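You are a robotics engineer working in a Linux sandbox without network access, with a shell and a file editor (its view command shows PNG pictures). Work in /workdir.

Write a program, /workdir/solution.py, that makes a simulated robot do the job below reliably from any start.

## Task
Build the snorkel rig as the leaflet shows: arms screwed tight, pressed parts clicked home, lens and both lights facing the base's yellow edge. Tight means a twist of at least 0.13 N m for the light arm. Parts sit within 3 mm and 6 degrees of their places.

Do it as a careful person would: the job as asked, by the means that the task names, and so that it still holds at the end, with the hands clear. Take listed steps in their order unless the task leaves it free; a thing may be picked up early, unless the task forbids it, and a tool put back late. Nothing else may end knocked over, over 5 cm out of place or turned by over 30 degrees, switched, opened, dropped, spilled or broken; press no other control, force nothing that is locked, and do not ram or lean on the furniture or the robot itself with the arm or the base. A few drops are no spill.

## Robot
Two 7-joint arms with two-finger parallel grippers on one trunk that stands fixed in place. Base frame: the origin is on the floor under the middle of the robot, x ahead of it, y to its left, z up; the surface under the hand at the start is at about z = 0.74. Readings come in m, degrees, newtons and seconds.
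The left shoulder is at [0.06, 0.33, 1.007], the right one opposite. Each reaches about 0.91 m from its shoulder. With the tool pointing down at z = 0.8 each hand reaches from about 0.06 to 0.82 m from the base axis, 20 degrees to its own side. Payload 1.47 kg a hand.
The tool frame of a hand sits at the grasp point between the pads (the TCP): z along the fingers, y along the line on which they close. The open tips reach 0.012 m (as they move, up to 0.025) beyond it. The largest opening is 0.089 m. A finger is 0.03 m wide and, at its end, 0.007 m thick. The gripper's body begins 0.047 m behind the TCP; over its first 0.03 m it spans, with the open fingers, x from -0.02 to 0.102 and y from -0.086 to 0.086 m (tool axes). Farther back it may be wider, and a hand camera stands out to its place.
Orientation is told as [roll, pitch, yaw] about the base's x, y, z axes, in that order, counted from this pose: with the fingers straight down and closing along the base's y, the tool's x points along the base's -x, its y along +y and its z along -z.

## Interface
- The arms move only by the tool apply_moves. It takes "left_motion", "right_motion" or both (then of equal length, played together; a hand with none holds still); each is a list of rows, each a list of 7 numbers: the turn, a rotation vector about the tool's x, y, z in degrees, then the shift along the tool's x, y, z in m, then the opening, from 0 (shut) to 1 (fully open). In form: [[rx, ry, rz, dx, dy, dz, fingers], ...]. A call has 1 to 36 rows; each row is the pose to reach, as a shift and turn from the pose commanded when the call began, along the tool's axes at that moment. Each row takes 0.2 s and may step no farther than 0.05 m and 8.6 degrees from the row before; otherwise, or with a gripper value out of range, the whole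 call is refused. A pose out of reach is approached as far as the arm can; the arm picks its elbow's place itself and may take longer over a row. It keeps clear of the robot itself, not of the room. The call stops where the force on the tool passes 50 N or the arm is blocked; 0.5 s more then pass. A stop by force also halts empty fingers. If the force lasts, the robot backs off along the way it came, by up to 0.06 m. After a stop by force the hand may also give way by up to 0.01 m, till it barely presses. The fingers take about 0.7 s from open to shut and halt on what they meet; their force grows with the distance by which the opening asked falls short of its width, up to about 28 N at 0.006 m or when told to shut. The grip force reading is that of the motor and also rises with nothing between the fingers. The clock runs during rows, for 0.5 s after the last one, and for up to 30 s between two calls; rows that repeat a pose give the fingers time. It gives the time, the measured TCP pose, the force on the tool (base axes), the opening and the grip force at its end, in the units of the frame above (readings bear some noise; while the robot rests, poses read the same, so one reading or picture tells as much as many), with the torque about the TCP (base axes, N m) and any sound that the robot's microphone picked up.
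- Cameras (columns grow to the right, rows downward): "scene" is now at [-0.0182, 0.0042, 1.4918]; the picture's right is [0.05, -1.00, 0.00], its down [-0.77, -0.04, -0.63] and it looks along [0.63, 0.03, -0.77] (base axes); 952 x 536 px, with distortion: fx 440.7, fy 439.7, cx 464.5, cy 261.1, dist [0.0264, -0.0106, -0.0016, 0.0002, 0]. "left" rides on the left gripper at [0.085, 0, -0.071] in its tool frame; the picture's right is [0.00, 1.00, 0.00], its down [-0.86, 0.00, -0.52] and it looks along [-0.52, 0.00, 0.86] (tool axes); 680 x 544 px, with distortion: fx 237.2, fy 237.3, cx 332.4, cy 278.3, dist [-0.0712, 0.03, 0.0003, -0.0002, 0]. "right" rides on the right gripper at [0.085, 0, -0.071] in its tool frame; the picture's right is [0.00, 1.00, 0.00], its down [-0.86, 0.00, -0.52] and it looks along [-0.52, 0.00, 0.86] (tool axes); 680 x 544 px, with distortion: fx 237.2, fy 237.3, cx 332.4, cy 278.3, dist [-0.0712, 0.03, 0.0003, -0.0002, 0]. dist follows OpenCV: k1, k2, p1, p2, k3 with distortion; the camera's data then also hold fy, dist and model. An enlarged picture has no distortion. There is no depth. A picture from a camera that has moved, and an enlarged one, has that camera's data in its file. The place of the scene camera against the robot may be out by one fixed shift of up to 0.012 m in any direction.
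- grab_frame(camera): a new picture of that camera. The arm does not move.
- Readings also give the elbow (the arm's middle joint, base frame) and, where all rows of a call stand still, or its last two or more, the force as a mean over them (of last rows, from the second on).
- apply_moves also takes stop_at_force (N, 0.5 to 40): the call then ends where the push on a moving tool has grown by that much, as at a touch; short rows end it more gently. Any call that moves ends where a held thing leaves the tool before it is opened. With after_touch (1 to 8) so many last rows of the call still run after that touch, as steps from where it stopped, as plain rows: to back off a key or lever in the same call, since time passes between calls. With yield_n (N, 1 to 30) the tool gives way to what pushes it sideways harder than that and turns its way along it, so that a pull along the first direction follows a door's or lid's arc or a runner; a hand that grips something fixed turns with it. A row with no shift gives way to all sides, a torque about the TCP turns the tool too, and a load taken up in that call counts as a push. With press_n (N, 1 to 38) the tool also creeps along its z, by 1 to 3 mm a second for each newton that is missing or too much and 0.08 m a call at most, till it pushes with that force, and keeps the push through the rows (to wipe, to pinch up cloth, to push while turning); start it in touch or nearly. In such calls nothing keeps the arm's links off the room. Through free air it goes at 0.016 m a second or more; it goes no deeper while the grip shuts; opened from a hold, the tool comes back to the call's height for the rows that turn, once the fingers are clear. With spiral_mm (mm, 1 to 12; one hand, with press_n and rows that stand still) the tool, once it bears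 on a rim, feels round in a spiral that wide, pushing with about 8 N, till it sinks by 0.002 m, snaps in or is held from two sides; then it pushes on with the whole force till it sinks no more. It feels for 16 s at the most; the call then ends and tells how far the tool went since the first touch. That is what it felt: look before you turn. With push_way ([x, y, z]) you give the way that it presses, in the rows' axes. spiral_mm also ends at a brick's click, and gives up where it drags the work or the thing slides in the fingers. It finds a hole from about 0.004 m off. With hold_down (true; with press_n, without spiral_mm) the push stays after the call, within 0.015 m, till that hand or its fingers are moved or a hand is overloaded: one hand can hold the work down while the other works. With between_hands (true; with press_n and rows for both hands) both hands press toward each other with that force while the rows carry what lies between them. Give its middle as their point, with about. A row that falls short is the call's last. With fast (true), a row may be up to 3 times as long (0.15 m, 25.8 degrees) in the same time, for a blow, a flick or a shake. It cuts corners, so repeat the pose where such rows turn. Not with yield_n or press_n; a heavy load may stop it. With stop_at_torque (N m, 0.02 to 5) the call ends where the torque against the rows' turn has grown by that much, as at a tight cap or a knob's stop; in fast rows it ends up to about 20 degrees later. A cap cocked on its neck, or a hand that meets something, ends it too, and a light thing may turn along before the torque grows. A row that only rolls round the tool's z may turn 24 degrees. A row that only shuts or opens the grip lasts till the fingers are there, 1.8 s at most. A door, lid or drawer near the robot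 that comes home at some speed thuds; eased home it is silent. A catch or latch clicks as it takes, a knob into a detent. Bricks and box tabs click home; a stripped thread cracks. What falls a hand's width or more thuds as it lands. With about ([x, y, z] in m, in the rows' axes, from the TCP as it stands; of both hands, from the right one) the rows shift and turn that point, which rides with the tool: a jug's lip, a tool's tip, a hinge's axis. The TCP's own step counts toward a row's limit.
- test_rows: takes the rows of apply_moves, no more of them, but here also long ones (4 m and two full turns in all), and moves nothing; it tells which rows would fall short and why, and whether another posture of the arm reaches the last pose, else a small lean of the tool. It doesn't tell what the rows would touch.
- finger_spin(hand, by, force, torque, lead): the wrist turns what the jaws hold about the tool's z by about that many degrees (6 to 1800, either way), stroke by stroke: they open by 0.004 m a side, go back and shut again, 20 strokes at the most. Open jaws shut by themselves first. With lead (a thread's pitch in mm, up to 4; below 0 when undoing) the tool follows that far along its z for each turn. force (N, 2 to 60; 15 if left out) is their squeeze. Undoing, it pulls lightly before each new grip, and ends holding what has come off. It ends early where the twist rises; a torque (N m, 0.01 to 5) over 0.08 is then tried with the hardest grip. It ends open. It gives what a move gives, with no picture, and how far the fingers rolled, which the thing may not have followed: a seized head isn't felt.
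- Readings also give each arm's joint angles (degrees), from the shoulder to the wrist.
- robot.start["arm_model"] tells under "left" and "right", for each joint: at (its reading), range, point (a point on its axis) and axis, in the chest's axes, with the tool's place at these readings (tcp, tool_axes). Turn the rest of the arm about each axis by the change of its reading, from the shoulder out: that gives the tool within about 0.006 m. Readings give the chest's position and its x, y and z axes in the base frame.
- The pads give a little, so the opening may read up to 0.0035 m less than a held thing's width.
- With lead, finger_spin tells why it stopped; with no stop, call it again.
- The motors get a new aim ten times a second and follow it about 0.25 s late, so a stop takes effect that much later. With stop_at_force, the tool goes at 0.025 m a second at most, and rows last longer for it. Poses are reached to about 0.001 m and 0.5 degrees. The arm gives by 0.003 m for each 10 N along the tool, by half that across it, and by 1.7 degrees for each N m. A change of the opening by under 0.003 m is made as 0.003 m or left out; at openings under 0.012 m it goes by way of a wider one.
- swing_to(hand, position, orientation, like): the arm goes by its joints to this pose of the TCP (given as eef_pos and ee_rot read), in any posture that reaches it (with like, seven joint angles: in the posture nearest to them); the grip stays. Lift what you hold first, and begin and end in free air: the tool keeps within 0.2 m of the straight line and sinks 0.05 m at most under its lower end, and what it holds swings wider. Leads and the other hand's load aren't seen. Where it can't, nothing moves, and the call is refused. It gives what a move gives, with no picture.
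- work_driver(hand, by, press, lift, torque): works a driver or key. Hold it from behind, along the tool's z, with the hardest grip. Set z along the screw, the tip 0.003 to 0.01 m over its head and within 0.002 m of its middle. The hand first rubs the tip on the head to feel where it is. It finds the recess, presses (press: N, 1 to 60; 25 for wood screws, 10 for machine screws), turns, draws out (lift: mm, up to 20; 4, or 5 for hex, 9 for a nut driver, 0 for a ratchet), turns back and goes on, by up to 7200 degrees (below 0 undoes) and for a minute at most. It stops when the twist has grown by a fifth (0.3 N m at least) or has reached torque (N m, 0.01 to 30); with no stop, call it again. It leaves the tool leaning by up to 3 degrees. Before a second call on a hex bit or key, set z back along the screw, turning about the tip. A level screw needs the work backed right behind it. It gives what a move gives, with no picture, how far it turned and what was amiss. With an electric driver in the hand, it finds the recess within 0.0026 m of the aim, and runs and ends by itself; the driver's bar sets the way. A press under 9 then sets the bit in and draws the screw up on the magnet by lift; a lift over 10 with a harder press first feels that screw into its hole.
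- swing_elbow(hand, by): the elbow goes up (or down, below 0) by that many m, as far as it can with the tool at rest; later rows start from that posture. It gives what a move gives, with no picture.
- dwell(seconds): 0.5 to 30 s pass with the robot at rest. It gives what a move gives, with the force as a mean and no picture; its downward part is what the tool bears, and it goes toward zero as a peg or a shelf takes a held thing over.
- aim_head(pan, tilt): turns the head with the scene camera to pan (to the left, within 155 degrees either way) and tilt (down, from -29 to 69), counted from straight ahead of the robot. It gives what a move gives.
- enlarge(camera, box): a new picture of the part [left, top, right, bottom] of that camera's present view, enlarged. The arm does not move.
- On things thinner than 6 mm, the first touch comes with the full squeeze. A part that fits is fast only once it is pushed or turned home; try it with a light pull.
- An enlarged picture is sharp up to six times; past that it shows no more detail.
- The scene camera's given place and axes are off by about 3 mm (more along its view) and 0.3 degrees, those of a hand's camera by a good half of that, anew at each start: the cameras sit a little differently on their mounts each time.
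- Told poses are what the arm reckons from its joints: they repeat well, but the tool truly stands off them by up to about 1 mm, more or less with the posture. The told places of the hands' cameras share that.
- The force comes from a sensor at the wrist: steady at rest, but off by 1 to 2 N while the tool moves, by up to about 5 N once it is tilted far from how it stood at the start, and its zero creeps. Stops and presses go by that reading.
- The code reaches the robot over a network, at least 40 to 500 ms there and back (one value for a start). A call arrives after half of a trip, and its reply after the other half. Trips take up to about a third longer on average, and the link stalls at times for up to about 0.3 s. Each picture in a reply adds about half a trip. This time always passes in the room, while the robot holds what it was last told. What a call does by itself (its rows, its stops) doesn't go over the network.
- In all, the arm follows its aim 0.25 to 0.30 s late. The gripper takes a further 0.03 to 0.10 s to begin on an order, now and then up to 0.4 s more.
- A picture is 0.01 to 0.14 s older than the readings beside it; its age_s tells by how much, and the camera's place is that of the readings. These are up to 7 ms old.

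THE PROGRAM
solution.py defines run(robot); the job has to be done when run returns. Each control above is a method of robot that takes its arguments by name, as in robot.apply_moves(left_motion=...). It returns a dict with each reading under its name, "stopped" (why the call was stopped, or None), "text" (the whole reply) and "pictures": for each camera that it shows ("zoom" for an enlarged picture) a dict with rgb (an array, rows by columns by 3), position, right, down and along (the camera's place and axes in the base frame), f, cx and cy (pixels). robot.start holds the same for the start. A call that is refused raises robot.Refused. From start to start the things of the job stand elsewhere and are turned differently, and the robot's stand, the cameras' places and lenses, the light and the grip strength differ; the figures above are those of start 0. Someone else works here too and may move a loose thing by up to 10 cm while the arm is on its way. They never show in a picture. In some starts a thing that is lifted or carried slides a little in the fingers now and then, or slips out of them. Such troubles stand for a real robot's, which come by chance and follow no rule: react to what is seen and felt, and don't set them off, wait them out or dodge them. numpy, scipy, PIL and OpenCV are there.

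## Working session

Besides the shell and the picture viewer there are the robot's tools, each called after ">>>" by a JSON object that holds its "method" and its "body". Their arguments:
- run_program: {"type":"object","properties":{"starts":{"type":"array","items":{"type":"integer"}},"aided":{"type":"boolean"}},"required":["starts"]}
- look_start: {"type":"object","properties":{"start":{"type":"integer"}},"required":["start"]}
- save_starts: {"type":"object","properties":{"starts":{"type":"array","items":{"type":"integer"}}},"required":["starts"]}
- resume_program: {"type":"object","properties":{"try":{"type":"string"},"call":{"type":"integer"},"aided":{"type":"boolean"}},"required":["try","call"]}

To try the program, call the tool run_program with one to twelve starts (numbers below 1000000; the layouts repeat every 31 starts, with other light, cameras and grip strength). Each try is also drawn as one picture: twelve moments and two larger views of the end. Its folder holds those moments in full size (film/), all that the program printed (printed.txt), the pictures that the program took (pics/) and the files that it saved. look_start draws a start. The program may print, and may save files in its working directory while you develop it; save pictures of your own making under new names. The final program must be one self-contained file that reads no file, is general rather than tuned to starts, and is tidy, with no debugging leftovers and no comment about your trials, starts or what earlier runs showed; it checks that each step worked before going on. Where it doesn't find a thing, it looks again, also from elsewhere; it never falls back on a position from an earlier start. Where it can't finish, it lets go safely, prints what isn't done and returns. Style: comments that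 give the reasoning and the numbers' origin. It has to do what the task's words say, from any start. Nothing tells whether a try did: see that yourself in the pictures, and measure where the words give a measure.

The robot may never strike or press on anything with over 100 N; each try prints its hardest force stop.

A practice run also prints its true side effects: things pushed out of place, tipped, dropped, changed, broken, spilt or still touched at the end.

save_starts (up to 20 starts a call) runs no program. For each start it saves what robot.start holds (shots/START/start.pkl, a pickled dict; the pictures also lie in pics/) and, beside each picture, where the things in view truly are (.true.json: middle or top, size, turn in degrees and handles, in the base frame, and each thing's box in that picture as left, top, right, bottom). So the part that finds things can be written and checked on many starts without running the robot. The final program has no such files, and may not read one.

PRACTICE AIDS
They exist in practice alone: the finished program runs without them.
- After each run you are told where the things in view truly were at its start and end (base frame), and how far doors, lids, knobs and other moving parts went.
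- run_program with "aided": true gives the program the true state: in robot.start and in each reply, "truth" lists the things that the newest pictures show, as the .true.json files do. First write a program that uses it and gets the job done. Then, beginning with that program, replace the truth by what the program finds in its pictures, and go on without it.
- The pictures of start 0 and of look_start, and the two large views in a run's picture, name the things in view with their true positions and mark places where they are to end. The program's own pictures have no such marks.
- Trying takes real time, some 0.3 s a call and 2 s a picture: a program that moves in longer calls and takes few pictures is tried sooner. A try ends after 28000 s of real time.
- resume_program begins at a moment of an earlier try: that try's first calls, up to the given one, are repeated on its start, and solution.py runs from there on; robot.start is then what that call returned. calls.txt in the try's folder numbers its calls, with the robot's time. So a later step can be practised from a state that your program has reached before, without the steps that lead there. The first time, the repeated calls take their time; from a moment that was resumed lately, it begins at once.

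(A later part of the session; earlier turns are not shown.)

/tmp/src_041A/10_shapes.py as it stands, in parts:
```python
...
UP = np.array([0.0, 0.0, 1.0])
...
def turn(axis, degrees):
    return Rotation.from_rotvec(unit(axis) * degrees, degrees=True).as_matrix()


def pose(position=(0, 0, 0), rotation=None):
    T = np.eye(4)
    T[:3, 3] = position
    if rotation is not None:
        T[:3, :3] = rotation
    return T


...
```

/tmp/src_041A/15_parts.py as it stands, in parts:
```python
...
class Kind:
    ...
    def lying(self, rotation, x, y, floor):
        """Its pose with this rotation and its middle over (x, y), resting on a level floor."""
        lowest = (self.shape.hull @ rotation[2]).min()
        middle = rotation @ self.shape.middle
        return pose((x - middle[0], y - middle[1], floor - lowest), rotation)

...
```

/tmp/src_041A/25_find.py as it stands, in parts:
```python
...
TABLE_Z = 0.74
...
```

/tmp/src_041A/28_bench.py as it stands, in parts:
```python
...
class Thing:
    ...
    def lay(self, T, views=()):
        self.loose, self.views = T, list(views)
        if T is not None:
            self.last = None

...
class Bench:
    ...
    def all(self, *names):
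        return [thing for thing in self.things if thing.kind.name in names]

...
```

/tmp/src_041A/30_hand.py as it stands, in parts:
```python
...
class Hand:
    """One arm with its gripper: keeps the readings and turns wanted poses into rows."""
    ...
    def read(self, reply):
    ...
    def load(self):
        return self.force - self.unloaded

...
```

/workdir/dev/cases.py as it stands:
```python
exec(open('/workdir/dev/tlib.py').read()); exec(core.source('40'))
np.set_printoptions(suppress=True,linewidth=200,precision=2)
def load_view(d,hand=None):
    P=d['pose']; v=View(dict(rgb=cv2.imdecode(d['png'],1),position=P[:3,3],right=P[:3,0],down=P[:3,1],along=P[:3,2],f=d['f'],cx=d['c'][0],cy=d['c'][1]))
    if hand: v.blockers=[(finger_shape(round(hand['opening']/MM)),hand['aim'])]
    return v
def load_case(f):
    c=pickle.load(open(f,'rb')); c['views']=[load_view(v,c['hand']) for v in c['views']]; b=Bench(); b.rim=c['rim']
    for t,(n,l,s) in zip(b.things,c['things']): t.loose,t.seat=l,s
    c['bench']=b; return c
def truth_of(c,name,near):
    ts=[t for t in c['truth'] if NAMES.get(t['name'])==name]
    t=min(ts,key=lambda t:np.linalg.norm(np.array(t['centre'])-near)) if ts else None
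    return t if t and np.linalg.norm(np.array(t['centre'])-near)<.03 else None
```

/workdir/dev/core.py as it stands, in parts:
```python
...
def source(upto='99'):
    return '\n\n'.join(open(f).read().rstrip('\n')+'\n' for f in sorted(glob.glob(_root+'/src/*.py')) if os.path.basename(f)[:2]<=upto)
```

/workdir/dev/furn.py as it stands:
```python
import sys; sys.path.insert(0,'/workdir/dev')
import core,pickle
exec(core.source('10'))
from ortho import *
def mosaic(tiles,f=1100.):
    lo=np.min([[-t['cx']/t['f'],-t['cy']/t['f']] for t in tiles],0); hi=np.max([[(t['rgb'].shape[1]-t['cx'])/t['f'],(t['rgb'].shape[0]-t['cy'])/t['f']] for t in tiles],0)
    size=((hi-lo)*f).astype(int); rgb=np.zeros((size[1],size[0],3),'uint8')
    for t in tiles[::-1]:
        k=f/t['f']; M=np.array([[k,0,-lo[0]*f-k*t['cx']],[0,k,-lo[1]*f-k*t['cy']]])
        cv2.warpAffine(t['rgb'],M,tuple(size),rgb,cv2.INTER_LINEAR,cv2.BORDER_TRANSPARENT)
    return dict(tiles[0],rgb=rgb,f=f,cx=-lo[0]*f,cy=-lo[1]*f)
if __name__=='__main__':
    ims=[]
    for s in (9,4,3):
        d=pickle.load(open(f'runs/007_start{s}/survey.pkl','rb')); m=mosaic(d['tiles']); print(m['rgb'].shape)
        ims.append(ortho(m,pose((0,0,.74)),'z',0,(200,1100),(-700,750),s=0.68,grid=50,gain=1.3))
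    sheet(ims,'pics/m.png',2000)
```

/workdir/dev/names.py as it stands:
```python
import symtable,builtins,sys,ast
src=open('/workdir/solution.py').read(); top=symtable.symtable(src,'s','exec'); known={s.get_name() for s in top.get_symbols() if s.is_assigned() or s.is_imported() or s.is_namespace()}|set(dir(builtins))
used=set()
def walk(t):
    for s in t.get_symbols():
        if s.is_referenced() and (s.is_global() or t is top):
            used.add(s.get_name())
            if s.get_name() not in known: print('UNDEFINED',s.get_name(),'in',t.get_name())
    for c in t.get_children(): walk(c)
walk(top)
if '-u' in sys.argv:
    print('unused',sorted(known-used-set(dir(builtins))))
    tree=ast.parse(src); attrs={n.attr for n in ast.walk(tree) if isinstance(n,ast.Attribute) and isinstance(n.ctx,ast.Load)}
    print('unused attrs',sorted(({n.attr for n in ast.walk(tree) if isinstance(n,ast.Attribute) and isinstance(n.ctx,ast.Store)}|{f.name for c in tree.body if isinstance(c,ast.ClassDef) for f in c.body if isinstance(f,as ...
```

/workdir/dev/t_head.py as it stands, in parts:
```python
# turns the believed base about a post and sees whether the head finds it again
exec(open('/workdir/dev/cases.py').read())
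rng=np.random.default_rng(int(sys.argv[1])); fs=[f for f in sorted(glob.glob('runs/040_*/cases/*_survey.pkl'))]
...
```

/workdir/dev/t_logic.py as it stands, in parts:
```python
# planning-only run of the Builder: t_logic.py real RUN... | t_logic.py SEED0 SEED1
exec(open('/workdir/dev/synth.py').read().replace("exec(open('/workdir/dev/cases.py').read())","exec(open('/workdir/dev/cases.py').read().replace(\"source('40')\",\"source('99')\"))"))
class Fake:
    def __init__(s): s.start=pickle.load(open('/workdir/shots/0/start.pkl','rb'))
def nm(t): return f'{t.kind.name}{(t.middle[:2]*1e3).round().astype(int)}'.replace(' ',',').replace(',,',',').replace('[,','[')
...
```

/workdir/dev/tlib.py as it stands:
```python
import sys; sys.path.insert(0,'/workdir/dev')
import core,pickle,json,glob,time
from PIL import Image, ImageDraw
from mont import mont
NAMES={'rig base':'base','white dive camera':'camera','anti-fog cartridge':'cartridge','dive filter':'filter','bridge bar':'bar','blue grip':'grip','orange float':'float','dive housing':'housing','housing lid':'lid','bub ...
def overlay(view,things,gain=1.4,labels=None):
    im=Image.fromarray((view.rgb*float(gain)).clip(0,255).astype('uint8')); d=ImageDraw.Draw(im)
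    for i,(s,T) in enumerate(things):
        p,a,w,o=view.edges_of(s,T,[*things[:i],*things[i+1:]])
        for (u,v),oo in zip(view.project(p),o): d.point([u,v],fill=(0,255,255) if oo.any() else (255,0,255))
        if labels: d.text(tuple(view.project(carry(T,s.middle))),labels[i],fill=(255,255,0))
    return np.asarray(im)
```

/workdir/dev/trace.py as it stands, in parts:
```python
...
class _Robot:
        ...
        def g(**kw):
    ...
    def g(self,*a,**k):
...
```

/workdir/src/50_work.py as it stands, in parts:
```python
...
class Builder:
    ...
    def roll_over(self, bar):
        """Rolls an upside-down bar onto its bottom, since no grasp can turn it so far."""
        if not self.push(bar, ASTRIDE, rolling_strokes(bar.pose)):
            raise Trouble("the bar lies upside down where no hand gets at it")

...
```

>>> {"method": "resume_program", "body": {"try": "041_start199", "call": 161}}

```text
start 199: the program ran to its end; ended at 614 s after 175 calls; force stops 0; side effects: none; picture: runs/044_start199/film.png
truly, at the start (base frame, m): rig base middle [0.63, -0.092, 0.797], turned -80.0 degrees; white dive camera middle [0.714, -0.44, 0.766], turned -152.0 degrees; anti-fog cartridge middle [0.452, -0.356, 0.766], turned -77.0 degrees; dive filter middle [0.633, -0.35, 0.78], turned -84.0 degrees; bridge bar middle [0.784, -0.045, 0.748], turned 91.0 degrees; blue grip middle [0.512, 0.036, 0.782], turned -11.0 degrees; orange float middle [0.452, 0.393, 0.761], turned -57.0 degrees; orange float middle [0.835, 0.362, 0.761], turned -73.0 degrees; blue grip middle [0.566, 0.123, 0.782], turned -126.0 degrees; orange float middle [0.745, -0.25, 0.761], turned -148.0 degrees; orange float middle [0.461, -0.073, 0.761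], turned 169.0 degrees; dive housing middle [0.537, -0.317, 0.761], turned -151.0 degrees; housing lid middle [0.777, -0.358, 0.753], turned -16.0 degrees; bubble level middle [0.505, -0.497, 0.748], turned -28.0 degrees; light arm middle [0.702, 0.296, 0.809], turned -88.0 degrees; dive light middle [0.465, 0.263, 0.755], turned 170.0 degrees
truly, at the end (base frame, m): rig base middle [0.63, -0.092, 0.797], turned -80.0 degrees; white dive camera middle [0.629, -0.084, 0.781], turned -79.0 degrees; anti-fog cartridge middle [0.637, -0.124, 0.781], turned 100.0 degrees; dive filter middle [0.604, -0.088, 0.788], turned 101.0 degrees; bridge bar middle [0.784, -0.045, 0.748], turned 91.0 degrees; blue grip middle [0.56, 0.057, 0.755], turned -67.0 degrees; orange float middle [0.452, 0.393, 0.761], turned -57.0 degrees; orange float middle [0.835, 0.362, 0.761], turned -73.0 degrees; blue grip middle [0.565, 0.177, 0.765], turned -174.0 degrees; orange float middle [0.745, -0.25, 0.761], turned -148.0 degrees; orange float middle [0.461, -0.073, 0.761], turned 169.0 degrees; dive housing middle [0.624, -0.093, 0.772], turned -80.0 degrees; housing lid middle [0.631, -0.091, 0.8], turned 100.0 degrees; bubble level middle [0.505, -0.497, 0.748], turned -28.0 degrees; light arm middle [0.702, 0.296, 0.809], turned -88.0 degrees; dive light middle [0.465, 0.263, 0.755], turned 170.0 degrees
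The snorkel rig is built.
```

```bash
cd /workdir; cut -c1-170 runs/044_start199/log.txt | grep -v 'ROUTE filter  .* NONE'
```

```text
[290s c3] mount left d[ 2.2  0.8 -2.3]r[-0.   0.   0.1]
[294s c5] swing l [-142   52  136  119  -34  101   40] [-142   52  136  119  -34  101   40] 1s 
[296s c8] mount right d[-0.  -0.8  1.4]r[-0.   0.1 -0. ]
[300s c10] swing r [-154   44  140  120  -27   95   32] [-142   52  136  119  -34  101   40] 1s 
[301s c13] head 0.6417767814012246
[301s c13] ===== filter [ -8.  -26.6  14.4] cpu13
[301s c14] ROUTE filter  9.6s r45(5.5)d3w21 r40(5.3)d3w21 l50(5.6)d3w21 l40(4.0)d3w21 r0(1.0)d8w5 r0(1.1)d8w5
[321s c16] go r [ 551 -219  847]y-167l[0 0] 20s 
[321s c17] inspect filter r [ 597.  -241.8  747.6]y6.7l89.4 d[3.5 1.4 0.8]r[-2.8 -8.7  1.9] 0.96 n1  #1
[321s c17] TROUBLE no hand gets at the next part
[321s c17] ===== filter [ -8.  -26.6  14.4] cpu24
[325s c19] STUDY filter
[329s c21] go r [ 554 -218  848]y-167l[0 0] 4s 
[329s c22] inspect filter r [ 596.9 -241.6  747.7]y6.6l89.5 d[-0.   0.2 -0.1]r[-0.1 -0.4 -0.1] 0.96 n1  #2
[333s c24] go r [ 523 -260  848]y73l[0 0] 4s 
[333s c25] inspect filter r [ 596.9 -241.   749.9]y6.9l91.0 d[0.1 0.6 1.3]r[-1.2 -2.5 -0.2] 0.89 n2  #3
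[343s c28] go r [ 628 -242  838]y-135l[0 0] 9s 
[343s c29] inspect filter r [ 597.5 -241.   750.2]y7.5l91.2 d[ 0.2 -0.   0.1]r[-0.4  1.   0.6] 0.8 n3  #4
[354s c33] inspect filter r [ 597.5 -240.6  748.5]y6.7l88.8 d[ 38.6 -37.8  -0. ]r[ 0.3 16.9  0.3] 0.89 n1  #5
[354s c33] TROUBLE no hand gets at the next part
[354s c33] ===== filter [ -8.  -26.6  14.4] cpu30
[358s c39] SEEK far 1s filter:0.96 [ 591.2 -241.3  743. ]y7.6l89.6 moved8  #6
[358s c39] STUDY filter
[365s c42] go r [ 548 -218  843]y-167l[0 0] 7s 
[365s c43] inspect filter r [ 594.7 -242.1  742.9]y7.2l90.1 d[ 3.8 -0.8 -0.4]r[-0.9  2.9 -0.5] 0.97 n1  #7
[370s c45] go r [ 520 -261  843]y73l[0 0] 5s 
[370s c46] inspect filter r [ 594.6 -241.4  743.4]y7.1l90.2 d[-0.   0.7  0.4]r[ 0.1 -2.1 -0. ] 0.93 n2  #8
[370s c46] ROUTE filter  4.3s r40(5.4)d3w21 r40(4.9)d3w21
[390s c49] go r [ 574 -230  817]y-103l[39 -9] 21s 
[390s c50] inspect filter r [ 594.9 -241.7  743.8]y7.3l90.5 d[ 0.1 -0.3  0.3]r[-0.5  1.6  0.2] 0.92 n3  #9
[397s c54] TROUBLE the hand met something over the filter
[397s c54] ===== filter [ -8.  -26.6  14.4] cpu46
[402s c56] STUDY filter
[407s c59] go r [ 552 -218  844]y-167l[0 0] 5s 
[407s c60] inspect filter r [ 594.4 -241.4  742.5]y7.4l90.5 d[-0.6  0.3 -1.3]r[-0.1  0.5  0. ] 0.97 n1  #10
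[412s c62] go r [ 520 -260  842]y73l[0 0] 5s 
[412s c63] inspect filter r [ 594.7 -241.3  744. ]y7.4l90.9 d[0.3 0.1 1.4]r[-0.  -2.5  0.1] 0.93 n2  #11
[432s c66] go r [ 593 -255  826]y120l[  0 -20] 20s 
[432s c67] inspect filter r [ 594.6 -241.1  743.7]y7.1l89.9 d[0.1 0.2 0.2]r[ 0.9  0.9 -0.3] 0.63 n3  #12
[447s c71] inspect filter r [ 579.6 -192.2  743.7]y19.3l90.0 d[5.  0.7 0.1]r[ 0.6  1.1 11.9] 0.81 n1  #13
[447s c71] TROUBLE no hand gets at the next part
[447s c71] ===== filter [ -8.  -26.6  14.4] cpu68
[454s c73] swing r [-64 -31  18 122   9  88  -8] [-143   51  136  119  -33  100   39] 4s 
[454s c74] STUDY filter
[460s c78] go r [ 531 -174  844]y-162l[0 0] 6s 
[460s c79] inspect filter r [ 575.9 -192.6  742. ]y19.3l90.1 d[-3.6 -0.4 -1.7]r[-0.1  0.1 -0. ] 0.97 n1  #14
[470s c83] go l [ 494 -148  842]y46l[0 0] 10s 
[470s c84] inspect filter l [ 576.8 -192.7  744.2]y19.5l90.3 d[ 0.7 -0.2  2. ]r[ 0.1 -0.8  0.2] 0.92 n2  #15
[470s c84] ROUTE filter  5.1s l40(4.9)d3w21 l40(4.9)d3w21
[487s c87] go l [ 528 -112  816]y129l[-31 -25] 17s 
[487s c88] inspect filter l [ 576.6 -192.3  744. ]y-160.6l90.1 d[-0.1  0.4  1.4]r[ 0.1 -0.5 -0. ] 0.94 n3  #16
[491s c91] inspect filter l  d[ 0.4 -0.2 -0.7]r[0.2 0.3 0.4] 0.92 n3  #17
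[499s c96] go l [ 328 -120  795]y120l[-35 -20] 4s 
[499s c97] hold filter w23.2 d[ 1.3  0.7 -0.2]r[-1.  -0.3  1.3] [0.45 0.56]   #18
[507s c104] inspect filter l [ 347.6 -175.1  743.1]y-162.0l90.1 d[-2.9 -2.8  0.5]r[ -0.2   0.1 -12. ] 0.86 n1  #19
[507s c104] ROUTE filter  3.0s l50(5.6)d3w21 l40(4.0)d3w21 r0(1.0)d8w5 r0(1.1)d8w5
[512s c106] go l [314 -72 807]y108l[-48 -15] 5s 
[512s c107] inspect filter l [ 347.2 -175.2  743.3]y-161.5l90.0 d[-0.7 -0.2  0.7]r[ 0.  -0.   0.5] 0.72 n2  #20
[516s c110] inspect filter l  d[-0.   0.1  0.4]r[0.2 0.  0.1] 0.81 n3  #21
[520s c113] ROUTE filter held 2.6s l40(3.5)d3w21 r0(1.0)d8w5 r0(1.1)d8w5
[527s c115] NEAR l wrist off 136 gap 149 [393 117 828]y120l[35 20] [  59   66  -42   67 -163  -93  142]
[527s c115] go l [393 117 827]y120l[35 20] 6s 
[527s c116] hold filter w21.9 d[-0.1 -0.  -1.2]r[-0.1  0.1 -0.1] [0.92 0.96]   #22
[528s c117] NEAR l wrist off 136 gap 144 [393 118 821]y120l[35 20] [  59   67  -42   67 -163  -92  142]
[536s c124] SHORT l [401 101 830]y120l[34 20] for [409  90 841]y120l[35 20] [  51   66  -24   58 -175  -95  152]
[536s c124] NEAR l wrist off 142 gap 158 [401 101 830]y120l[34 20] [  51   66  -24   58 -175  -95  152]
[536s c124] TROUBLE the left hand didn't get through
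[536s c124] ===== filter [ -8.  -26.6  14.4] cpu89
[537s c125] SHORT l [401 101 832]y120l[34 20] for [ 320  530 1100]y-140l[0 0] [  51   65  -24   59 -175  -95  152]
[544s c128] swing l [  52   63  -25   61 -175  -95  152] [-142   52  136  119  -34  101   40] 5s 
[544s c133] SEEK far 0s grip:0.97 [596.9  74.4 756.9]y27.0l91.3 moved97  grip:0.91 [546.9 137.6 772.2]y-109.3l94.3 moved39  filter:0.92 [372.3 140.  746. ]y29.8l0.1 moved
[544s c133] STUDY filter
[553s c136] go r [350 107 879]y-124l[0 0] 9s 
[553s c137] inspect filter r [378.9 139.2 740. ]y30.5l0.6 d[ 6.4 -0.5 -6. ]r[-0.5 -0.4  0.6] 0.95 n1  #24
[564s c142] go l [378  99 873]y89l[0 0] 11s 
[564s c143] inspect filter l [379.1 140.2 742.8]y30.0l0.5 d[0.5 1.1 2.9]r[-0.1  0.6 -0.4] 0.9 n2  #25
[564s c143] route filter  2.2s r0(1.0)d8w5 r0(1.1)d8w5
[576s c148] go r [379 141 887]y-150l[0 0] 13s 
[576s c149] inspect filter r [378.7 142.2 739.3]y-149.5l0.6 d[-0.2  2.  -3.5]r[-0.1  0.3  0.5] 0.8 n3  #26
[581s c152] inspect filter r  d[ 0.   0.  -0.2]r[ 0.2 -0.  -0.3] 0.86 n3  #27
[588s c157] go r [568 -95 914]y-80l[0 0] 3s 
[588s c160] hold filter w4.9 d[-1.   0.  -0.7]r[-0.1 -0.2  0.3] [0.83 0.89]   #28
[588s c160] rig d[ 0.6  0.5 -0.3]r[-0.  -0.   0.4] met0.76/7   #29
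[588s c160] mouth housing d[-0.2  0.8 -0. ]r[-0.  -0.   0.2] met0.65 #30
[596s c162]    apply r  d[ 1.1 -0.4 31.3] F[-0.3, 0.7, -0.1] Tz0.02 w4.9 FORCE 
[597s c163]    apply r  d[ 1.2 -0.3 31.6] F[-0.2, 0.7, -0.1] Tz0.02 w4.9  
[598s c164]    apply r  d[ 2.   0.1 31.5] F[-0.7, 0.7, 0.8] Tz0.01 w4.9 FORCE 
[600s c165]    apply r  d[ 2.3  0.1 31.4] F[-2.0, 0.5, 0.7] Tz-0.01 w4.9  
[600s c166] hold filter w4.9 d[ 0.  -0.5  0.1]r[ 0.1  0.4 -0.3] [0.84 0.87]   #31
[605s c167]    apply r {'press_n': 5, 'spiral_mm': 3} d[ 0.1 -0.7  0.8] F[-0.7, 0.6, 0.0] Tz0.01 w5.1 stopped in row 3 (right hand): it sank and bears again, or is held f
[606s c168]    apply r  d[ 0.2 -0.5  0.7] F[-2.4, 0.2, 4.9] Tz-0.03 w5.1  
[609s c171] verify filter seated d[-0.6 -0.  -0.4]r[-0.3 -0.  -0.5] [0.95 0.95 0.85]   #32
[614s c172] END cpu97
```

```bash
cd /workdir && dev/final && python3 dev/names.py -u; awk 'length>120' solution.py | head; wc -l solution.py; grep -n "say(\|_S\[\|open(" solution.py | head; OMP_NUM_THREADS=1 timeout 200 python3 dev/t_mock.py runs/030_start21/cases/001_survey.pkl 2>&1 | tail -4 | cut -c1-200
```

```text
unused ['run']
unused attrs []
2713 solution.py
  route arm 0.1s l0(0.2)d42w16 l0(0.2)d42w16 r0(0.2)d42w16 r0(0.2)d42w16
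  route float 8.6s l10(1.0)d8w46 l10(1.3)d8w46
The snorkel rig is built.
runs/030_start21/cases/001_survey.pkl robot time 688 cpu 68 seated 17
```

```bash
cd /workdir && cat > /tmp/roll_eq.py <<'EOF'
exec(open('/workdir/dev/cases.py').read().replace("source('40')","source('99')"))
b=load_case('/tmp/c199.pkl')['bench']
bar=b.all('bar')[0]; R=turn(UP,70)@turn(X,180-38)
bar.lay(bar.kind.lying(R,.38,-.25,TABLE_Z)); print(bar.pose[2,2])
class Rob: start=pickle.load(open('shots/0/start.pkl','rb'))
B=Builder.__new__(Builder); B.bench=b; B.hands=[Hand(Rob,n) for n in('left','right')]; B.pushed=[]; B.barred=[]
B.travel=lambda h,g,p,o:(print('travel',h.name,g[:3,3].round(3),o),True)[1]
B.inspect=lambda *a:print('inspect')
Hand.grope=lambda s,*a:False
Hand.move=lambda s,*p,**k:print('move',[T[:3,3].round(3) for T in p])
B.roll_over(bar); print(bar.pose[:3,3],len(B.pushed))
EOF
OMP_NUM_THREADS=1 timeout 60 python3 /tmp/roll_eq.py
```

```text
-0.7880107536067216
travel right [ 0.43 -0.27  0.83] 0.04
inspect
move [array([ 0.41, -0.26,  0.77]), array([ 0.4 , -0.26,  0.78]), array([ 0.37, -0.25,  0.78])]
move [array([ 0.44, -0.13,  1.05])]
inspect
[ 0.35 -0.24  0.74] 1
```

```bash
cd /workdir && cp solution.py /tmp/final_045.py && rm -rf /tmp/src_045 && cp -r src /tmp/src_045
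```

```text
(no output)
```

>>> {"method": "run_program", "body": {"starts": [210,211,212,213,214,215,216,217,218,219,220,221]}}

```text
start 210: the program ran to its end; ended at 1140 s after 572 calls; force stops 0; side effects: none; picture: runs/045_start210/film.png
truly, at the start (base frame, m): rig base middle [0.525, 0.02, 0.797], turned 148.0 degrees; white dive camera middle [0.58, -0.534, 0.766], turned -133.0 degrees; anti-fog cartridge middle [0.669, -0.416, 0.766], turned -51.0 degrees; dive filter middle [0.601, -0.355, 0.78], turned -116.0 degrees; bridge bar middle [0.782, -0.046, 0.755], turned 79.0 degrees; blue grip middle [0.615, 0.162, 0.782], turned 24.0 degrees; orange float middle [0.686, 0.169, 0.761], turned -142.0 degrees; orange float middle [0.772, 0.178, 0.761], turned 45.0 degrees; blue grip middle [0.398, 0.206, 0.782], turned -126.0 degrees; orange float middle [0.564, -0.147, 0.761], turned -107.0 degrees; orange float middle [0.736, -0.46, 0.761], turned -54.0 degrees; dive housing middle [0.584, -0.23, 0.761], turned -16.0 degrees; housing lid middle [0.472, -0.303, 0.753], turned -122.0 degrees; bubble level middle [0.767, -0.369, 0.748], turned -171.0 degrees; light arm middle [0.7, 0.389, 0.809], turned -85.0 degrees; dive light middle [0.781, 0.345, 0.755], turned 170.0 degrees
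truly, at the end (base frame, m): rig base middle [0.525, 0.02, 0.797], turned 148.0 degrees; white dive camera middle [0.53, 0.015, 0.781], turned 148.0 degrees; anti-fog cartridge middle [0.497, 0.037, 0.781], turned -32.0 degrees; dive filter middle [0.545, 0.037, 0.788], turned 149.0 degrees; bridge bar middle [0.524, 0.019, 0.844], turned 148.0 degrees; blue grip middle [0.609, -0.034, 0.793], turned 6.0 degrees; orange float middle [0.439, 0.072, 0.881], turned -159.0 degrees; orange float middle [0.609, -0.034, 0.923], turned 13.0 degrees; blue grip middle [0.439, 0.072, 0.793], turned -144.0 degrees; orange float middle [0.609, -0.034, 0.881], turned -95.0 degrees; orange float middle [0.44, 0.072, 0.923], turned 4.0 degrees; dive housing middle [0.528, 0.024, 0.772], turned 148.0 degrees; housing lid middle [0.524, 0.019, 0.8], turned 148.0 degrees; bubble level middle [0.524, 0.019, 0.853], turned -128.0 degrees; light arm middle [0.439, 0.072, 0.901], turned -135.0 degrees; dive light middle [0.609, -0.034, 0.97], turned 148.0 degrees
The snorkel rig is built.

start 211: the program ran to its end; ended at 1058 s after 524 calls; force stops 0; side effects: none; picture: runs/045_start211/film.png
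truly, at the start (base frame, m): rig base middle [0.462, -0.063, 0.797], turned -4.0 degrees; white dive camera middle [0.43, -0.229, 0.766], turned -91.0 degrees; anti-fog cartridge middle [0.429, -0.379, 0.766], turned -44.0 degrees; dive filter middle [0.622, -0.327, 0.78], turned -64.0 degrees; bridge bar middle [0.625, -0.113, 0.748], turned -90.0 degrees; blue grip middle [0.512, 0.04, 0.782], turned -98.0 degrees; orange float middle [0.363, 0.248, 0.761], turned 160.0 degrees; orange float middle [0.553, 0.159, 0.761], turned -123.0 degrees; blue grip middle [0.795, 0.201, 0.782], turned 54.0 degrees; orange float middle [0.287, -0.291, 0.761], turned 76.0 degrees; orange float middle [0.501, -0.175, 0.761], turned -168.0 degrees; dive housing middle [0.707, -0.158, 0.761], turned -14.0 degrees; housing lid middle [0.705, -0.437, 0.753], turned 147.0 degrees; bubble level middle [0.623, -0.56, 0.748], turned -84.0 degrees; light arm middle [0.652, 0.42, 0.809], turned -78.0 degrees; dive light middle [0.42, 0.107, 0.755], turned -46.0 degrees
truly, at the end (base frame, m): rig base middle [0.463, -0.065, 0.797], turned -6.0 degrees; white dive camera middle [0.455, -0.063, 0.781], turned -6.0 degrees; anti-fog cartridge middle [0.495, -0.066, 0.781], turned -6.0 degrees; dive filter middle [0.452, -0.09, 0.788], turned -6.0 degrees; bridge bar middle [0.463, -0.064, 0.844], turned 174.0 degrees; blue grip middle [0.363, -0.054, 0.793], turned -119.0 degrees; orange float middle [0.562, -0.073, 0.923], turned 124.0 degrees; orange float middle [0.562, -0.075, 0.881], turned -142.0 degrees; blue grip middle [0.562, -0.074, 0.793], turned 33.0 degrees; orange float middle [0.363, -0.053, 0.923], turned 100.0 degrees; orange float middle [0.363, -0.054, 0.881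], turned -149.0 degrees; dive housing middle [0.462, -0.071, 0.772], turned -6.0 degrees; housing lid middle [0.463, -0.064, 0.8], turned 174.0 degrees; bubble level middle [0.463, -0.064, 0.853], turned -17.0 degrees; light arm middle [0.562, -0.074, 0.901], turned -151.0 degrees; dive light middle [0.363, -0.054, 0.97], turned -5.0 degrees
The snorkel rig is built.

start 212: the program ran to its end; ended at 1005 s after 494 calls; force stops 0; side effects: none; picture: runs/045_start212/film.png
truly, at the start (base frame, m): rig base middle [0.424, 0.064, 0.797], turned -178.0 degrees; white dive camera middle [0.355, -0.168, 0.766], turned 148.0 degrees; anti-fog cartridge middle [0.593, -0.324, 0.766], turned -72.0 degrees; dive filter middle [0.687, -0.263, 0.78], turned -127.0 degrees; bridge bar middle [0.664, -0.06, 0.748], turned 83.0 degrees; blue grip middle [0.486, 0.199, 0.782], turned -32.0 degrees; orange float middle [0.35, 0.282, 0.761], turned 88.0 degrees; orange float middle [0.586, -0.115, 0.761], turned -117.0 degrees; blue grip middle [0.5, -0.135, 0.782], turned 132.0 degrees; orange float middle [0.334, -0.35, 0.761], turned 157.0 degrees; orange float middle [0.535, -0.213, 0.761], turned 139.0 degrees; dive housing middle [0.681, -0.433, 0.761], turned 88.0 degrees; housing lid middle [0.379, -0.073, 0.753], turned -13.0 degrees; bubble level middle [0.426, -0.386, 0.748], turned 83.0 degrees; light arm middle [0.652, 0.407, 0.809], turned -77.0 degrees; dive light middle [0.707, 0.188, 0.755], turned 147.0 degrees
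truly, at the end (base frame, m): rig base middle [0.423, 0.065, 0.797], turned -178.0 degrees; white dive camera middle [0.431, 0.065, 0.781], turned -178.0 degrees; anti-fog cartridge middle [0.39, 0.063, 0.781], turned 2.0 degrees; dive filter middle [0.43, 0.091, 0.788], turned -178.0 degrees; bridge bar middle [0.423, 0.064, 0.844], turned 2.0 degrees; blue grip middle [0.522, 0.068, 0.793], turned -45.0 degrees; orange float middle [0.323, 0.061, 0.881], turned 59.0 degrees; orange float middle [0.523, 0.068, 0.881], turned -100.0 degrees; blue grip middle [0.323, 0.061, 0.793], turned 164.0 degrees; orange float middle [0.324, 0.061, 0.923], turned -142.0 degrees; orange float middle [0.523, 0.068, 0.923], turned 170.0 degrees; dive housing middle [0.423, 0.071, 0.772], turned -178.0 degrees; housing lid middle [0.423, 0.064, 0.8], turned 2.0 degrees; bubble level middle [0.423, 0.064, 0.853], turned 145.0 degrees; light arm middle [0.323, 0.061, 0.901], turned -2.0 degrees; dive light middle [0.523, 0.068, 0.97], turned -177.0 degrees
The snorkel rig is built.

start 213: the program ran to its end; ended at 1636 s after 705 calls; force stops 3, the hardest at 50 N; side effects: none; picture: runs/045_start213/film.png
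truly, at the start (base frame, m): rig base middle [0.413, 0.041, 0.797], turned 2.0 degrees; white dive camera middle [0.35, -0.276, 0.766], turned -150.0 degrees; anti-fog cartridge middle [0.684, -0.392, 0.766], turned -107.0 degrees; dive filter middle [0.563, -0.252, 0.78], turned -126.0 degrees; bridge bar middle [0.682, 0.032, 0.748], turned 90.0 degrees; blue grip middle [0.593, 0.037, 0.782], turned 147.0 degrees; orange float middle [0.534, 0.207, 0.761], turned -35.0 degrees; orange float middle [0.823, 0.2, 0.761], turned 153.0 degrees; blue grip middle [0.583, 0.132, 0.782], turned 175.0 degrees; orange float middle [0.43, -0.295, 0.761], turned 76.0 degrees; orange float middle [0.759, -0.32, 0.761], turned 150.0 degrees; dive housing middle [0.572, -0.145, 0.761], turned -13.0 degrees; housing lid middle [0.688, -0.198, 0.753], turned -62.0 degrees; bubble level middle [0.624, -0.524, 0.748], turned 130.0 degrees; light arm middle [0.754, 0.411, 0.809], turned -79.0 degrees; dive light middle [0.628, 0.298, 0.767], turned 96.0 degrees
truly, at the end (base frame, m): rig base middle [0.495, 0.028, 0.775], turned 74.0 degrees; white dive camera middle [0.478, 0.025, 0.777], turned 74.0 degrees; anti-fog cartridge middle [0.49, 0.063, 0.777], turned -106.0 degrees; dive filter middle [0.486, 0.023, 0.75], turned -105.0 degrees; bridge bar middle [0.541, 0.014, 0.77], turned -107.0 degrees; blue grip middle [0.463, -0.067, 0.775], turned -96.0 degrees; orange float middle [0.528, 0.226, 0.761], turned -41.0 degrees; orange float middle [0.823, 0.2, 0.761], turned 153.0 degrees; blue grip middle [0.52, 0.124, 0.775], turned -105.0 degrees; orange float middle [0.43, -0.295, 0.761], turned 76.0 degrees; orange float middle [0.759, -0.32, 0.761], turned 150.0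 degrees; dive housing middle [0.47, 0.035, 0.772], turned 74.0 degrees; housing lid middle [0.498, 0.027, 0.775], turned 74.0 degrees; bubble level middle [0.624, -0.524, 0.748], turned 130.0 degrees; light arm middle [0.488, -0.034, 0.75], turned 77.0 degrees; dive light middle [0.629, 0.298, 0.767], turned 96.0 degrees
Stopped: the arm is caught. Not mounted: arm, arm, float, float, float, float, level, light, light

start 214: the program ran to its end; ended at 1078 s after 499 calls; force stops 0; side effects: none; picture: runs/045_start214/film.png
truly, at the start (base frame, m): rig base middle [0.391, 0.034, 0.797], turned -167.0 degrees; white dive camera middle [0.642, -0.219, 0.766], turned -30.0 degrees; anti-fog cartridge middle [0.509, -0.5, 0.766], turned -78.0 degrees; dive filter middle [0.604, -0.424, 0.78], turned -91.0 degrees; bridge bar middle [0.426, -0.197, 0.748], turned -116.0 degrees; blue grip middle [0.557, -0.093, 0.782], turned 5.0 degrees; orange float middle [0.753, 0.316, 0.761], turned 77.0 degrees; orange float middle [0.391, 0.18, 0.761], turned 39.0 degrees; blue grip middle [0.692, 0.393, 0.782], turned -143.0 degrees; orange float middle [0.548, -0.185, 0.761], turned 54.0 degrees; orange float middle [0.744, -0.565, 0.761], turned 149.0 degrees; dive housing middle [0.695, -0.329, 0.761], turned -102.0 degrees; housing lid middle [0.31, -0.37, 0.753], turned 8.0 degrees; bubble level middle [0.5, -0.403, 0.748], turned 28.0 degrees; light arm middle [0.648, 0.295, 0.809], turned -94.0 degrees; dive light middle [0.564, 0.297, 0.767], turned -4.0 degrees
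truly, at the end (base frame, m): rig base middle [0.391, 0.035, 0.797], turned -167.0 degrees; white dive camera middle [0.399, 0.036, 0.781], turned -168.0 degrees; anti-fog cartridge middle [0.359, 0.027, 0.781], turned 13.0 degrees; dive filter middle [0.393, 0.062, 0.788], turned 13.0 degrees; bridge bar middle [0.391, 0.034, 0.844], turned -168.0 degrees; blue grip middle [0.488, 0.056, 0.793], turned 18.0 degrees; orange float middle [0.488, 0.055, 0.923], turned 45.0 degrees; orange float middle [0.489, 0.056, 0.881], turned 37.0 degrees; blue grip middle [0.294, 0.012, 0.793], turned 169.0 degrees; orange float middle [0.294, 0.012, 0.881], turned 93.0 degrees; orange float middle [0.294, 0.013, 0.923], turned -138.0 degrees; dive housing middle [0.39, 0.04, 0.772], turned -167.0 degrees; housing lid middle [0.391, 0.034, 0.8], turned 13.0 degrees; bubble level middle [0.391, 0.034, 0.853], turned 86.0 degrees; light arm middle [0.294, 0.012, 0.901], turned -158.0 degrees; dive light middle [0.489, 0.056, 0.97], turned -167.0 degrees
The snorkel rig is built.

start 215: the program ran to its end; ended at 1279 s after 578 calls; force stops 0; side effects: none; picture: runs/045_start215/film.png
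truly, at the start (base frame, m): rig base middle [0.443, -0.058, 0.797], turned 74.0 degrees; white dive camera middle [0.595, -0.565, 0.766], turned -43.0 degrees; anti-fog cartridge middle [0.43, -0.508, 0.766], turned -43.0 degrees; dive filter middle [0.565, -0.449, 0.78], turned -106.0 degrees; bridge bar middle [0.58, -0.006, 0.756], turned -86.0 degrees; blue grip middle [0.744, 0.174, 0.782], turned 53.0 degrees; orange float middle [0.724, 0.265, 0.761], turned 96.0 degrees; orange float middle [0.477, 0.13, 0.761], turned -58.0 degrees; blue grip middle [0.658, 0.192, 0.782], turned 117.0 degrees; orange float middle [0.654, -0.427, 0.761], turned 56.0 degrees; orange float middle [0.323, -0.425, 0.761], turned 142.0 degrees; dive housing middle [0.47, -0.253, 0.761], turned 5.0 degrees; housing lid middle [0.57, -0.196, 0.753], turned -93.0 degrees; bubble level middle [0.568, -0.308, 0.748], turned -53.0 degrees; light arm middle [0.562, 0.319, 0.809], turned -106.0 degrees; dive light middle [0.411, 0.313, 0.767], turned -129.0 degrees
truly, at the end (base frame, m): rig base middle [0.441, -0.059, 0.797], turned 73.0 degrees; white dive camera middle [0.438, -0.067, 0.781], turned 74.0 degrees; dive filter middle [0.463, -0.074, 0.788], turned -107.0 degrees; bridge bar middle [0.44, -0.058, 0.844], turned -107.0 degrees; blue grip middle [0.469, 0.036, 0.793], turned 43.0 degrees; orange float middle [0.469, 0.036, 0.923], turned 64.0 degrees; orange float middle [0.469, 0.037, 0.881], turned -59.0 degrees; blue grip middle [0.412, -0.155, 0.793], turned 64.0 degrees; orange float middle [0.411, -0.155, 0.923], turned 85.0 degrees; orange float middle [0.411, -0.155, 0.881], turned -175.0 degrees; dive housing middle [0.446, -0.061, 0.772], turned 73.0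 degrees; housing lid middle [0.44, -0.059, 0.8], turned -107.0 degrees; bubble level middle [0.44, -0.058, 0.853], turned -27.0 degrees; light arm middle [0.469, 0.037, 0.901], turned -149.0 degrees; dive light middle [0.411, -0.155, 0.97], turned 71.0 degrees; light arm middle [0.411, -0.155, 0.901], turned 160.0 degrees
The snorkel rig is built.

start 216: the program ran to its end; ended at 1116 s after 544 calls; force stops 0; side effects: none; picture: runs/045_start216/film.png
truly, at the start (base frame, m): rig base middle [0.503, -0.029, 0.797], turned -105.0 degrees; white dive camera middle [0.758, -0.388, 0.766], turned -170.0 degrees; anti-fog cartridge middle [0.588, -0.431, 0.766], turned -67.0 degrees; dive filter middle [0.631, -0.308, 0.78], turned -105.0 degrees; bridge bar middle [0.667, 0.037, 0.755], turned 102.0 degrees; blue grip middle [0.395, 0.096, 0.782], turned 6.0 degrees; orange float middle [0.737, 0.332, 0.761], turned 27.0 degrees; orange float middle [0.847, 0.28, 0.761], turned 131.0 degrees; blue grip middle [0.722, 0.449, 0.782], turned 76.0 degrees; orange float middle [0.721, -0.214, 0.761], turned 144.0 degrees; orange float middle [0.813, -0.319, 0.761], turned -163.0 degrees; dive housing middle [0.649, -0.479, 0.761], turned 89.0 degrees; housing lid middle [0.444, -0.537, 0.753], turned -151.0 degrees; bubble level middle [0.386, -0.363, 0.748], turned -135.0 degrees; light arm middle [0.658, 0.363, 0.809], turned -90.0 degrees; dive light middle [0.793, 0.156, 0.755], turned 5.0 degrees
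truly, at the end (base frame, m): rig base middle [0.503, -0.03, 0.797], turned -106.0 degrees; white dive camera middle [0.506, -0.023, 0.781], turned -106.0 degrees; anti-fog cartridge middle [0.496, -0.063, 0.781], turned 75.0 degrees; dive filter middle [0.481, -0.016, 0.788], turned -106.0 degrees; bridge bar middle [0.504, -0.031, 0.844], turned 74.0 degrees; blue grip middle [0.531, 0.066, 0.793], turned 5.0 degrees; orange float middle [0.531, 0.065, 0.881], turned -3.0 degrees; orange float middle [0.531, 0.066, 0.923], turned 100.0 degrees; blue grip middle [0.477, -0.126, 0.793], turned 15.0 degrees; orange float middle [0.476, -0.127, 0.881], turned 157.0 degrees; orange float middle [0.477, -0.127, 0.923], turned -134.0 degrees; dive housing middle [0.498, -0.029, 0.772], turned -106.0 degrees; housing lid middle [0.504, -0.031, 0.8], turned -106.0 degrees; bubble level middle [0.504, -0.031, 0.853], turned -106.0 degrees; light arm middle [0.477, -0.127, 0.901], turned -151.0 degrees; dive light middle [0.477, -0.127, 0.97], turned -107.0 degrees
The snorkel rig is built.

start 217: the program ran to its end; ended at 1247 s after 577 calls; force stops 0; side effects: none; picture: runs/045_start217/film.png
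truly, at the start (base frame, m): rig base middle [0.515, 0.019, 0.797], turned 117.0 degrees; white dive camera middle [0.713, -0.299, 0.766], turned -94.0 degrees; anti-fog cartridge middle [0.53, -0.419, 0.766], turned -72.0 degrees; dive filter middle [0.588, -0.327, 0.78], turned -84.0 degrees; bridge bar middle [0.748, 0.084, 0.762], turned -91.0 degrees; blue grip middle [0.589, 0.212, 0.782], turned 148.0 degrees; orange float middle [0.819, 0.281, 0.761], turned -144.0 degrees; orange float middle [0.501, 0.199, 0.761], turned -146.0 degrees; blue grip middle [0.657, 0.194, 0.782], turned 114.0 degrees; orange float middle [0.782, -0.279, 0.761], turned -116.0 degrees; orange float middle [0.683, -0.124, 0.761], turned -26.0 degrees; dive housing middle [0.454, -0.212, 0.761], turned 91.0 degrees; housing lid middle [0.585, -0.181, 0.753], turned 65.0 degrees; bubble level middle [0.528, -0.33, 0.748], turned -180.0 degrees; light arm middle [0.613, 0.476, 0.809], turned -56.0 degrees; dive light middle [0.528, 0.452, 0.767], turned -121.0 degrees
truly, at the end (base frame, m): rig base middle [0.513, 0.019, 0.797], turned 116.0 degrees; white dive camera middle [0.515, 0.012, 0.781], turned 117.0 degrees; anti-fog cartridge middle [0.497, 0.049, 0.781], turned 116.0 degrees; dive filter middle [0.539, 0.024, 0.788], turned 116.0 degrees; bridge bar middle [0.512, 0.019, 0.844], turned 116.0 degrees; blue grip middle [0.468, 0.109, 0.793], turned 129.0 degrees; orange float middle [0.467, 0.109, 0.923], turned -178.0 degrees; orange float middle [0.467, 0.109, 0.881], turned -135.0 degrees; blue grip middle [0.556, -0.071, 0.793], turned 94.0 degrees; orange float middle [0.556, -0.07, 0.923], turned -90.0 degrees; orange float middle [0.556, -0.071, 0.881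], turned -14.0 degrees; dive housing middle [0.518, 0.022, 0.772], turned 116.0 degrees; housing lid middle [0.512, 0.019, 0.8], turned 116.0 degrees; bubble level middle [0.512, 0.019, 0.853], turned -138.0 degrees; light arm middle [0.468, 0.109, 0.901], turned -122.0 degrees; dive light middle [0.556, -0.071, 0.97], turned 118.0 degrees
The snorkel rig is built.

start 218: the program ran to its end; ended at 1111 s after 557 calls; force stops 0; side effects: none; picture: runs/045_start218/film.png
truly, at the start (base frame, m): rig base middle [0.547, -0.07, 0.797], turned -90.0 degrees; white dive camera middle [0.378, -0.163, 0.766], turned -53.0 degrees; anti-fog cartridge middle [0.447, -0.515, 0.766], turned -69.0 degrees; dive filter middle [0.626, -0.331, 0.78], turned -84.0 degrees; bridge bar middle [0.66, -0.045, 0.759], turned -108.0 degrees; blue grip middle [0.687, 0.132, 0.782], turned 78.0 degrees; orange float middle [0.797, 0.161, 0.761], turned -73.0 degrees; orange float middle [0.43, -0.021, 0.761], turned 152.0 degrees; blue grip middle [0.429, 0.085, 0.782], turned 15.0 degrees; orange float middle [0.675, -0.489, 0.761], turned 4.0 degrees; orange float middle [0.615, -0.415, 0.761], turned 152.0 degrees; dive housing middle [0.465, -0.323, 0.761], turned 125.0 degrees; housing lid middle [0.718, -0.256, 0.753], turned 87.0 degrees; bubble level middle [0.541, -0.506, 0.748], turned -178.0 degrees; light arm middle [0.638, 0.313, 0.809], turned -104.0 degrees; dive light middle [0.544, 0.379, 0.765], turned 109.0 degrees
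truly, at the end (base frame, m): rig base middle [0.545, -0.07, 0.797], turned -91.0 degrees; white dive camera middle [0.546, -0.062, 0.781], turned -91.0 degrees; anti-fog cartridge middle [0.546, -0.103, 0.781], turned 89.0 degrees; dive filter middle [0.52, -0.062, 0.788], turned 89.0 degrees; bridge bar middle [0.546, -0.07, 0.844], turned -91.0 degrees; blue grip middle [0.544, -0.17, 0.793], turned 48.0 degrees; orange float middle [0.547, 0.03, 0.923], turned -88.0 degrees; orange float middle [0.547, 0.03, 0.881], turned 166.0 degrees; blue grip middle [0.547, 0.03, 0.793], turned 14.0 degrees; orange float middle [0.544, -0.169, 0.923], turned 33.0 degrees; orange float middle [0.544, -0.17, 0.881], turned -178.0 degrees; dive housing middle [0.539, -0.07, 0.772], turned -91.0 degrees; housing lid middle [0.546, -0.07, 0.8], turned 89.0 degrees; bubble level middle [0.546, -0.07, 0.853], turned -135.0 degrees; light arm middle [0.544, -0.17, 0.901], turned 148.0 degrees; dive light middle [0.547, 0.03, 0.97], turned -92.0 degrees
The snorkel rig is built.

start 219: the program ran to its end; ended at 1167 s after 536 calls; force stops 0; side effects: none; picture: runs/045_start219/film.png
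truly, at the start (base frame, m): rig base middle [0.61, 0.059, 0.797], turned -87.0 degrees; white dive camera middle [0.671, -0.442, 0.766], turned 94.0 degrees; anti-fog cartridge middle [0.581, -0.289, 0.766], turned -45.0 degrees; dive filter middle [0.665, -0.278, 0.78], turned -86.0 degrees; bridge bar middle [0.762, 0.098, 0.762], turned -81.0 degrees; blue grip middle [0.528, 0.161, 0.782], turned 73.0 degrees; orange float middle [0.362, 0.316, 0.761], turned 164.0 degrees; orange float middle [0.629, 0.247, 0.761], turned -58.0 degrees; blue grip middle [0.402, 0.236, 0.782], turned 48.0 degrees; orange float middle [0.888, -0.22, 0.761], turned 178.0 degrees; orange float middle [0.718, -0.119, 0.761], turned -144.0 degrees; dive housing middle [0.476, -0.032, 0.761], turned 55.0 degrees; housing lid middle [0.394, -0.17, 0.753], turned -170.0 degrees; bubble level middle [0.547, -0.143, 0.748], turned -45.0 degrees; light arm middle [0.691, 0.454, 0.809], turned -84.0 degrees; dive light middle [0.59, 0.53, 0.755], turned -126.0 degrees
truly, at the end (base frame, m): rig base middle [0.607, 0.059, 0.797], turned -88.0 degrees; white dive camera middle [0.608, 0.068, 0.781], turned -88.0 degrees; anti-fog cartridge middle [0.609, 0.026, 0.781], turned 92.0 degrees; dive filter middle [0.581, 0.066, 0.788], turned -88.0 degrees; bridge bar middle [0.608, 0.06, 0.844], turned -88.0 degrees; blue grip middle [0.605, 0.16, 0.793], turned 76.0 degrees; orange float middle [0.604, 0.159, 0.923], turned 152.0 degrees; orange float middle [0.604, 0.159, 0.881], turned -86.0 degrees; blue grip middle [0.612, -0.041, 0.793], turned 20.0 degrees; orange float middle [0.612, -0.041, 0.923], turned 180.0 degrees; orange float middle [0.612, -0.04, 0.881], turned -126.0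 degrees; dive housing middle [0.601, 0.059, 0.772], turned -88.0 degrees; housing lid middle [0.608, 0.059, 0.8], turned 92.0 degrees; bubble level middle [0.608, 0.06, 0.853], turned -27.0 degrees; light arm middle [0.612, -0.041, 0.901], turned -143.0 degrees; dive light middle [0.612, -0.041, 0.97], turned -89.0 degrees
The snorkel rig is built.

start 220: the program ran to its end; ended at 1296 s after 565 calls; force stops 0; side effects: none; picture: runs/045_start220/film.png
truly, at the start (base frame, m): rig base middle [0.465, 0.172, 0.797], turned 178.0 degrees; white dive camera middle [0.768, -0.225, 0.766], turned -141.0 degrees; anti-fog cartridge middle [0.573, -0.364, 0.766], turned -95.0 degrees; dive filter middle [0.616, -0.247, 0.78], turned -77.0 degrees; bridge bar middle [0.799, 0.028, 0.762], turned -82.0 degrees; blue grip middle [0.613, 0.049, 0.782], turned -116.0 degrees; orange float middle [0.923, 0.396, 0.761], turned 18.0 degrees; orange float middle [0.734, 0.235, 0.761], turned 117.0 degrees; blue grip middle [0.429, 0.333, 0.782], turned -86.0 degrees; orange float middle [0.706, -0.337, 0.761], turned -88.0 degrees; orange float middle [0.472, -0.332, 0.761], turned -28.0 degrees; dive housing middle [0.445, 0.006, 0.761], turned -9.0 degrees; housing lid middle [0.605, -0.085, 0.753], turned 78.0 degrees; bubble level middle [0.7, -0.067, 0.748], turned -37.0 degrees; light arm middle [0.738, 0.511, 0.809], turned -66.0 degrees; dive light middle [0.676, 0.394, 0.767], turned -146.0 degrees
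truly, at the end (base frame, m): rig base middle [0.464, 0.173, 0.797], turned 177.0 degrees; white dive camera middle [0.472, 0.171, 0.781], turned 177.0 degrees; anti-fog cartridge middle [0.431, 0.174, 0.781], turned 177.0 degrees; dive filter middle [0.473, 0.197, 0.788], turned -3.0 degrees; bridge bar middle [0.464, 0.171, 0.844], turned 177.0 degrees; blue grip middle [0.564, 0.166, 0.793], turned -104.0 degrees; orange float middle [0.564, 0.166, 0.923], turned 14.0 degrees; orange float middle [0.564, 0.166, 0.881], turned 129.0 degrees; blue grip middle [0.365, 0.178, 0.793], turned -119.0 degrees; orange float middle [0.365, 0.178, 0.923], turned -31.0 degrees; orange float middle [0.364, 0.178, 0.881], turned 28.0 degrees; dive housing middle [0.465, 0.178, 0.772], turned 177.0 degrees; housing lid middle [0.464, 0.172, 0.8], turned -3.0 degrees; bubble level middle [0.464, 0.171, 0.853], turned 5.0 degrees; light arm middle [0.365, 0.177, 0.901], turned -129.0 degrees; dive light middle [0.365, 0.177, 0.97], turned 176.0 degrees
The snorkel rig is built.

start 221: the program ran to its end; ended at 1187 s after 551 calls; force stops 0; side effects: none; picture: runs/045_start221/film.png
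truly, at the start (base frame, m): rig base middle [0.589, -0.044, 0.797], turned -92.0 degrees; white dive camera middle [0.402, -0.13, 0.766], turned 59.0 degrees; anti-fog cartridge middle [0.5, -0.384, 0.766], turned -51.0 degrees; dive filter middle [0.628, -0.47, 0.78], turned -75.0 degrees; bridge bar middle [0.723, -0.153, 0.748], turned -102.0 degrees; blue grip middle [0.631, 0.128, 0.782], turned 140.0 degrees; orange float middle [0.794, 0.124, 0.761], turned -154.0 degrees; orange float middle [0.688, 0.053, 0.761], turned 30.0 degrees; blue grip middle [0.496, -0.024, 0.782], turned -105.0 degrees; orange float middle [0.626, -0.357, 0.761], turned -84.0 degrees; orange float middle [0.583, -0.234, 0.761], turned 164.0 degrees; dive housing middle [0.463, -0.231, 0.761], turned 104.0 degrees; housing lid middle [0.334, -0.297, 0.753], turned 83.0 degrees; bubble level middle [0.44, -0.358, 0.748], turned -149.0 degrees; light arm middle [0.582, 0.369, 0.809], turned -59.0 degrees; dive light middle [0.433, 0.333, 0.762], turned 101.0 degrees
truly, at the end (base frame, m): rig base middle [0.587, -0.044, 0.797], turned -92.0 degrees; white dive camera middle [0.588, -0.036, 0.781], turned -93.0 degrees; anti-fog cartridge middle [0.587, -0.078, 0.781], turned 87.0 degrees; dive filter middle [0.562, -0.035, 0.788], turned 88.0 degrees; bridge bar middle [0.588, -0.045, 0.844], turned -92.0 degrees; blue grip middle [0.592, 0.055, 0.793], turned 108.0 degrees; orange float middle [0.592, 0.055, 0.923], turned -171.0 degrees; orange float middle [0.592, 0.055, 0.881], turned 27.0 degrees; blue grip middle [0.584, -0.145, 0.793], turned -122.0 degrees; orange float middle [0.584, -0.145, 0.923], turned -73.0 degrees; orange float middle [0.584, -0.144, 0.881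], turned 146.0 degrees; dive housing middle [0.581, -0.044, 0.772], turned -92.0 degrees; housing lid middle [0.588, -0.044, 0.8], turned 88.0 degrees; bubble level middle [0.588, -0.045, 0.853], turned -120.0 degrees; light arm middle [0.584, -0.144, 0.901], turned -152.0 degrees; dive light middle [0.584, -0.144, 0.97], turned -91.0 degrees
The snorkel rig is built.
```

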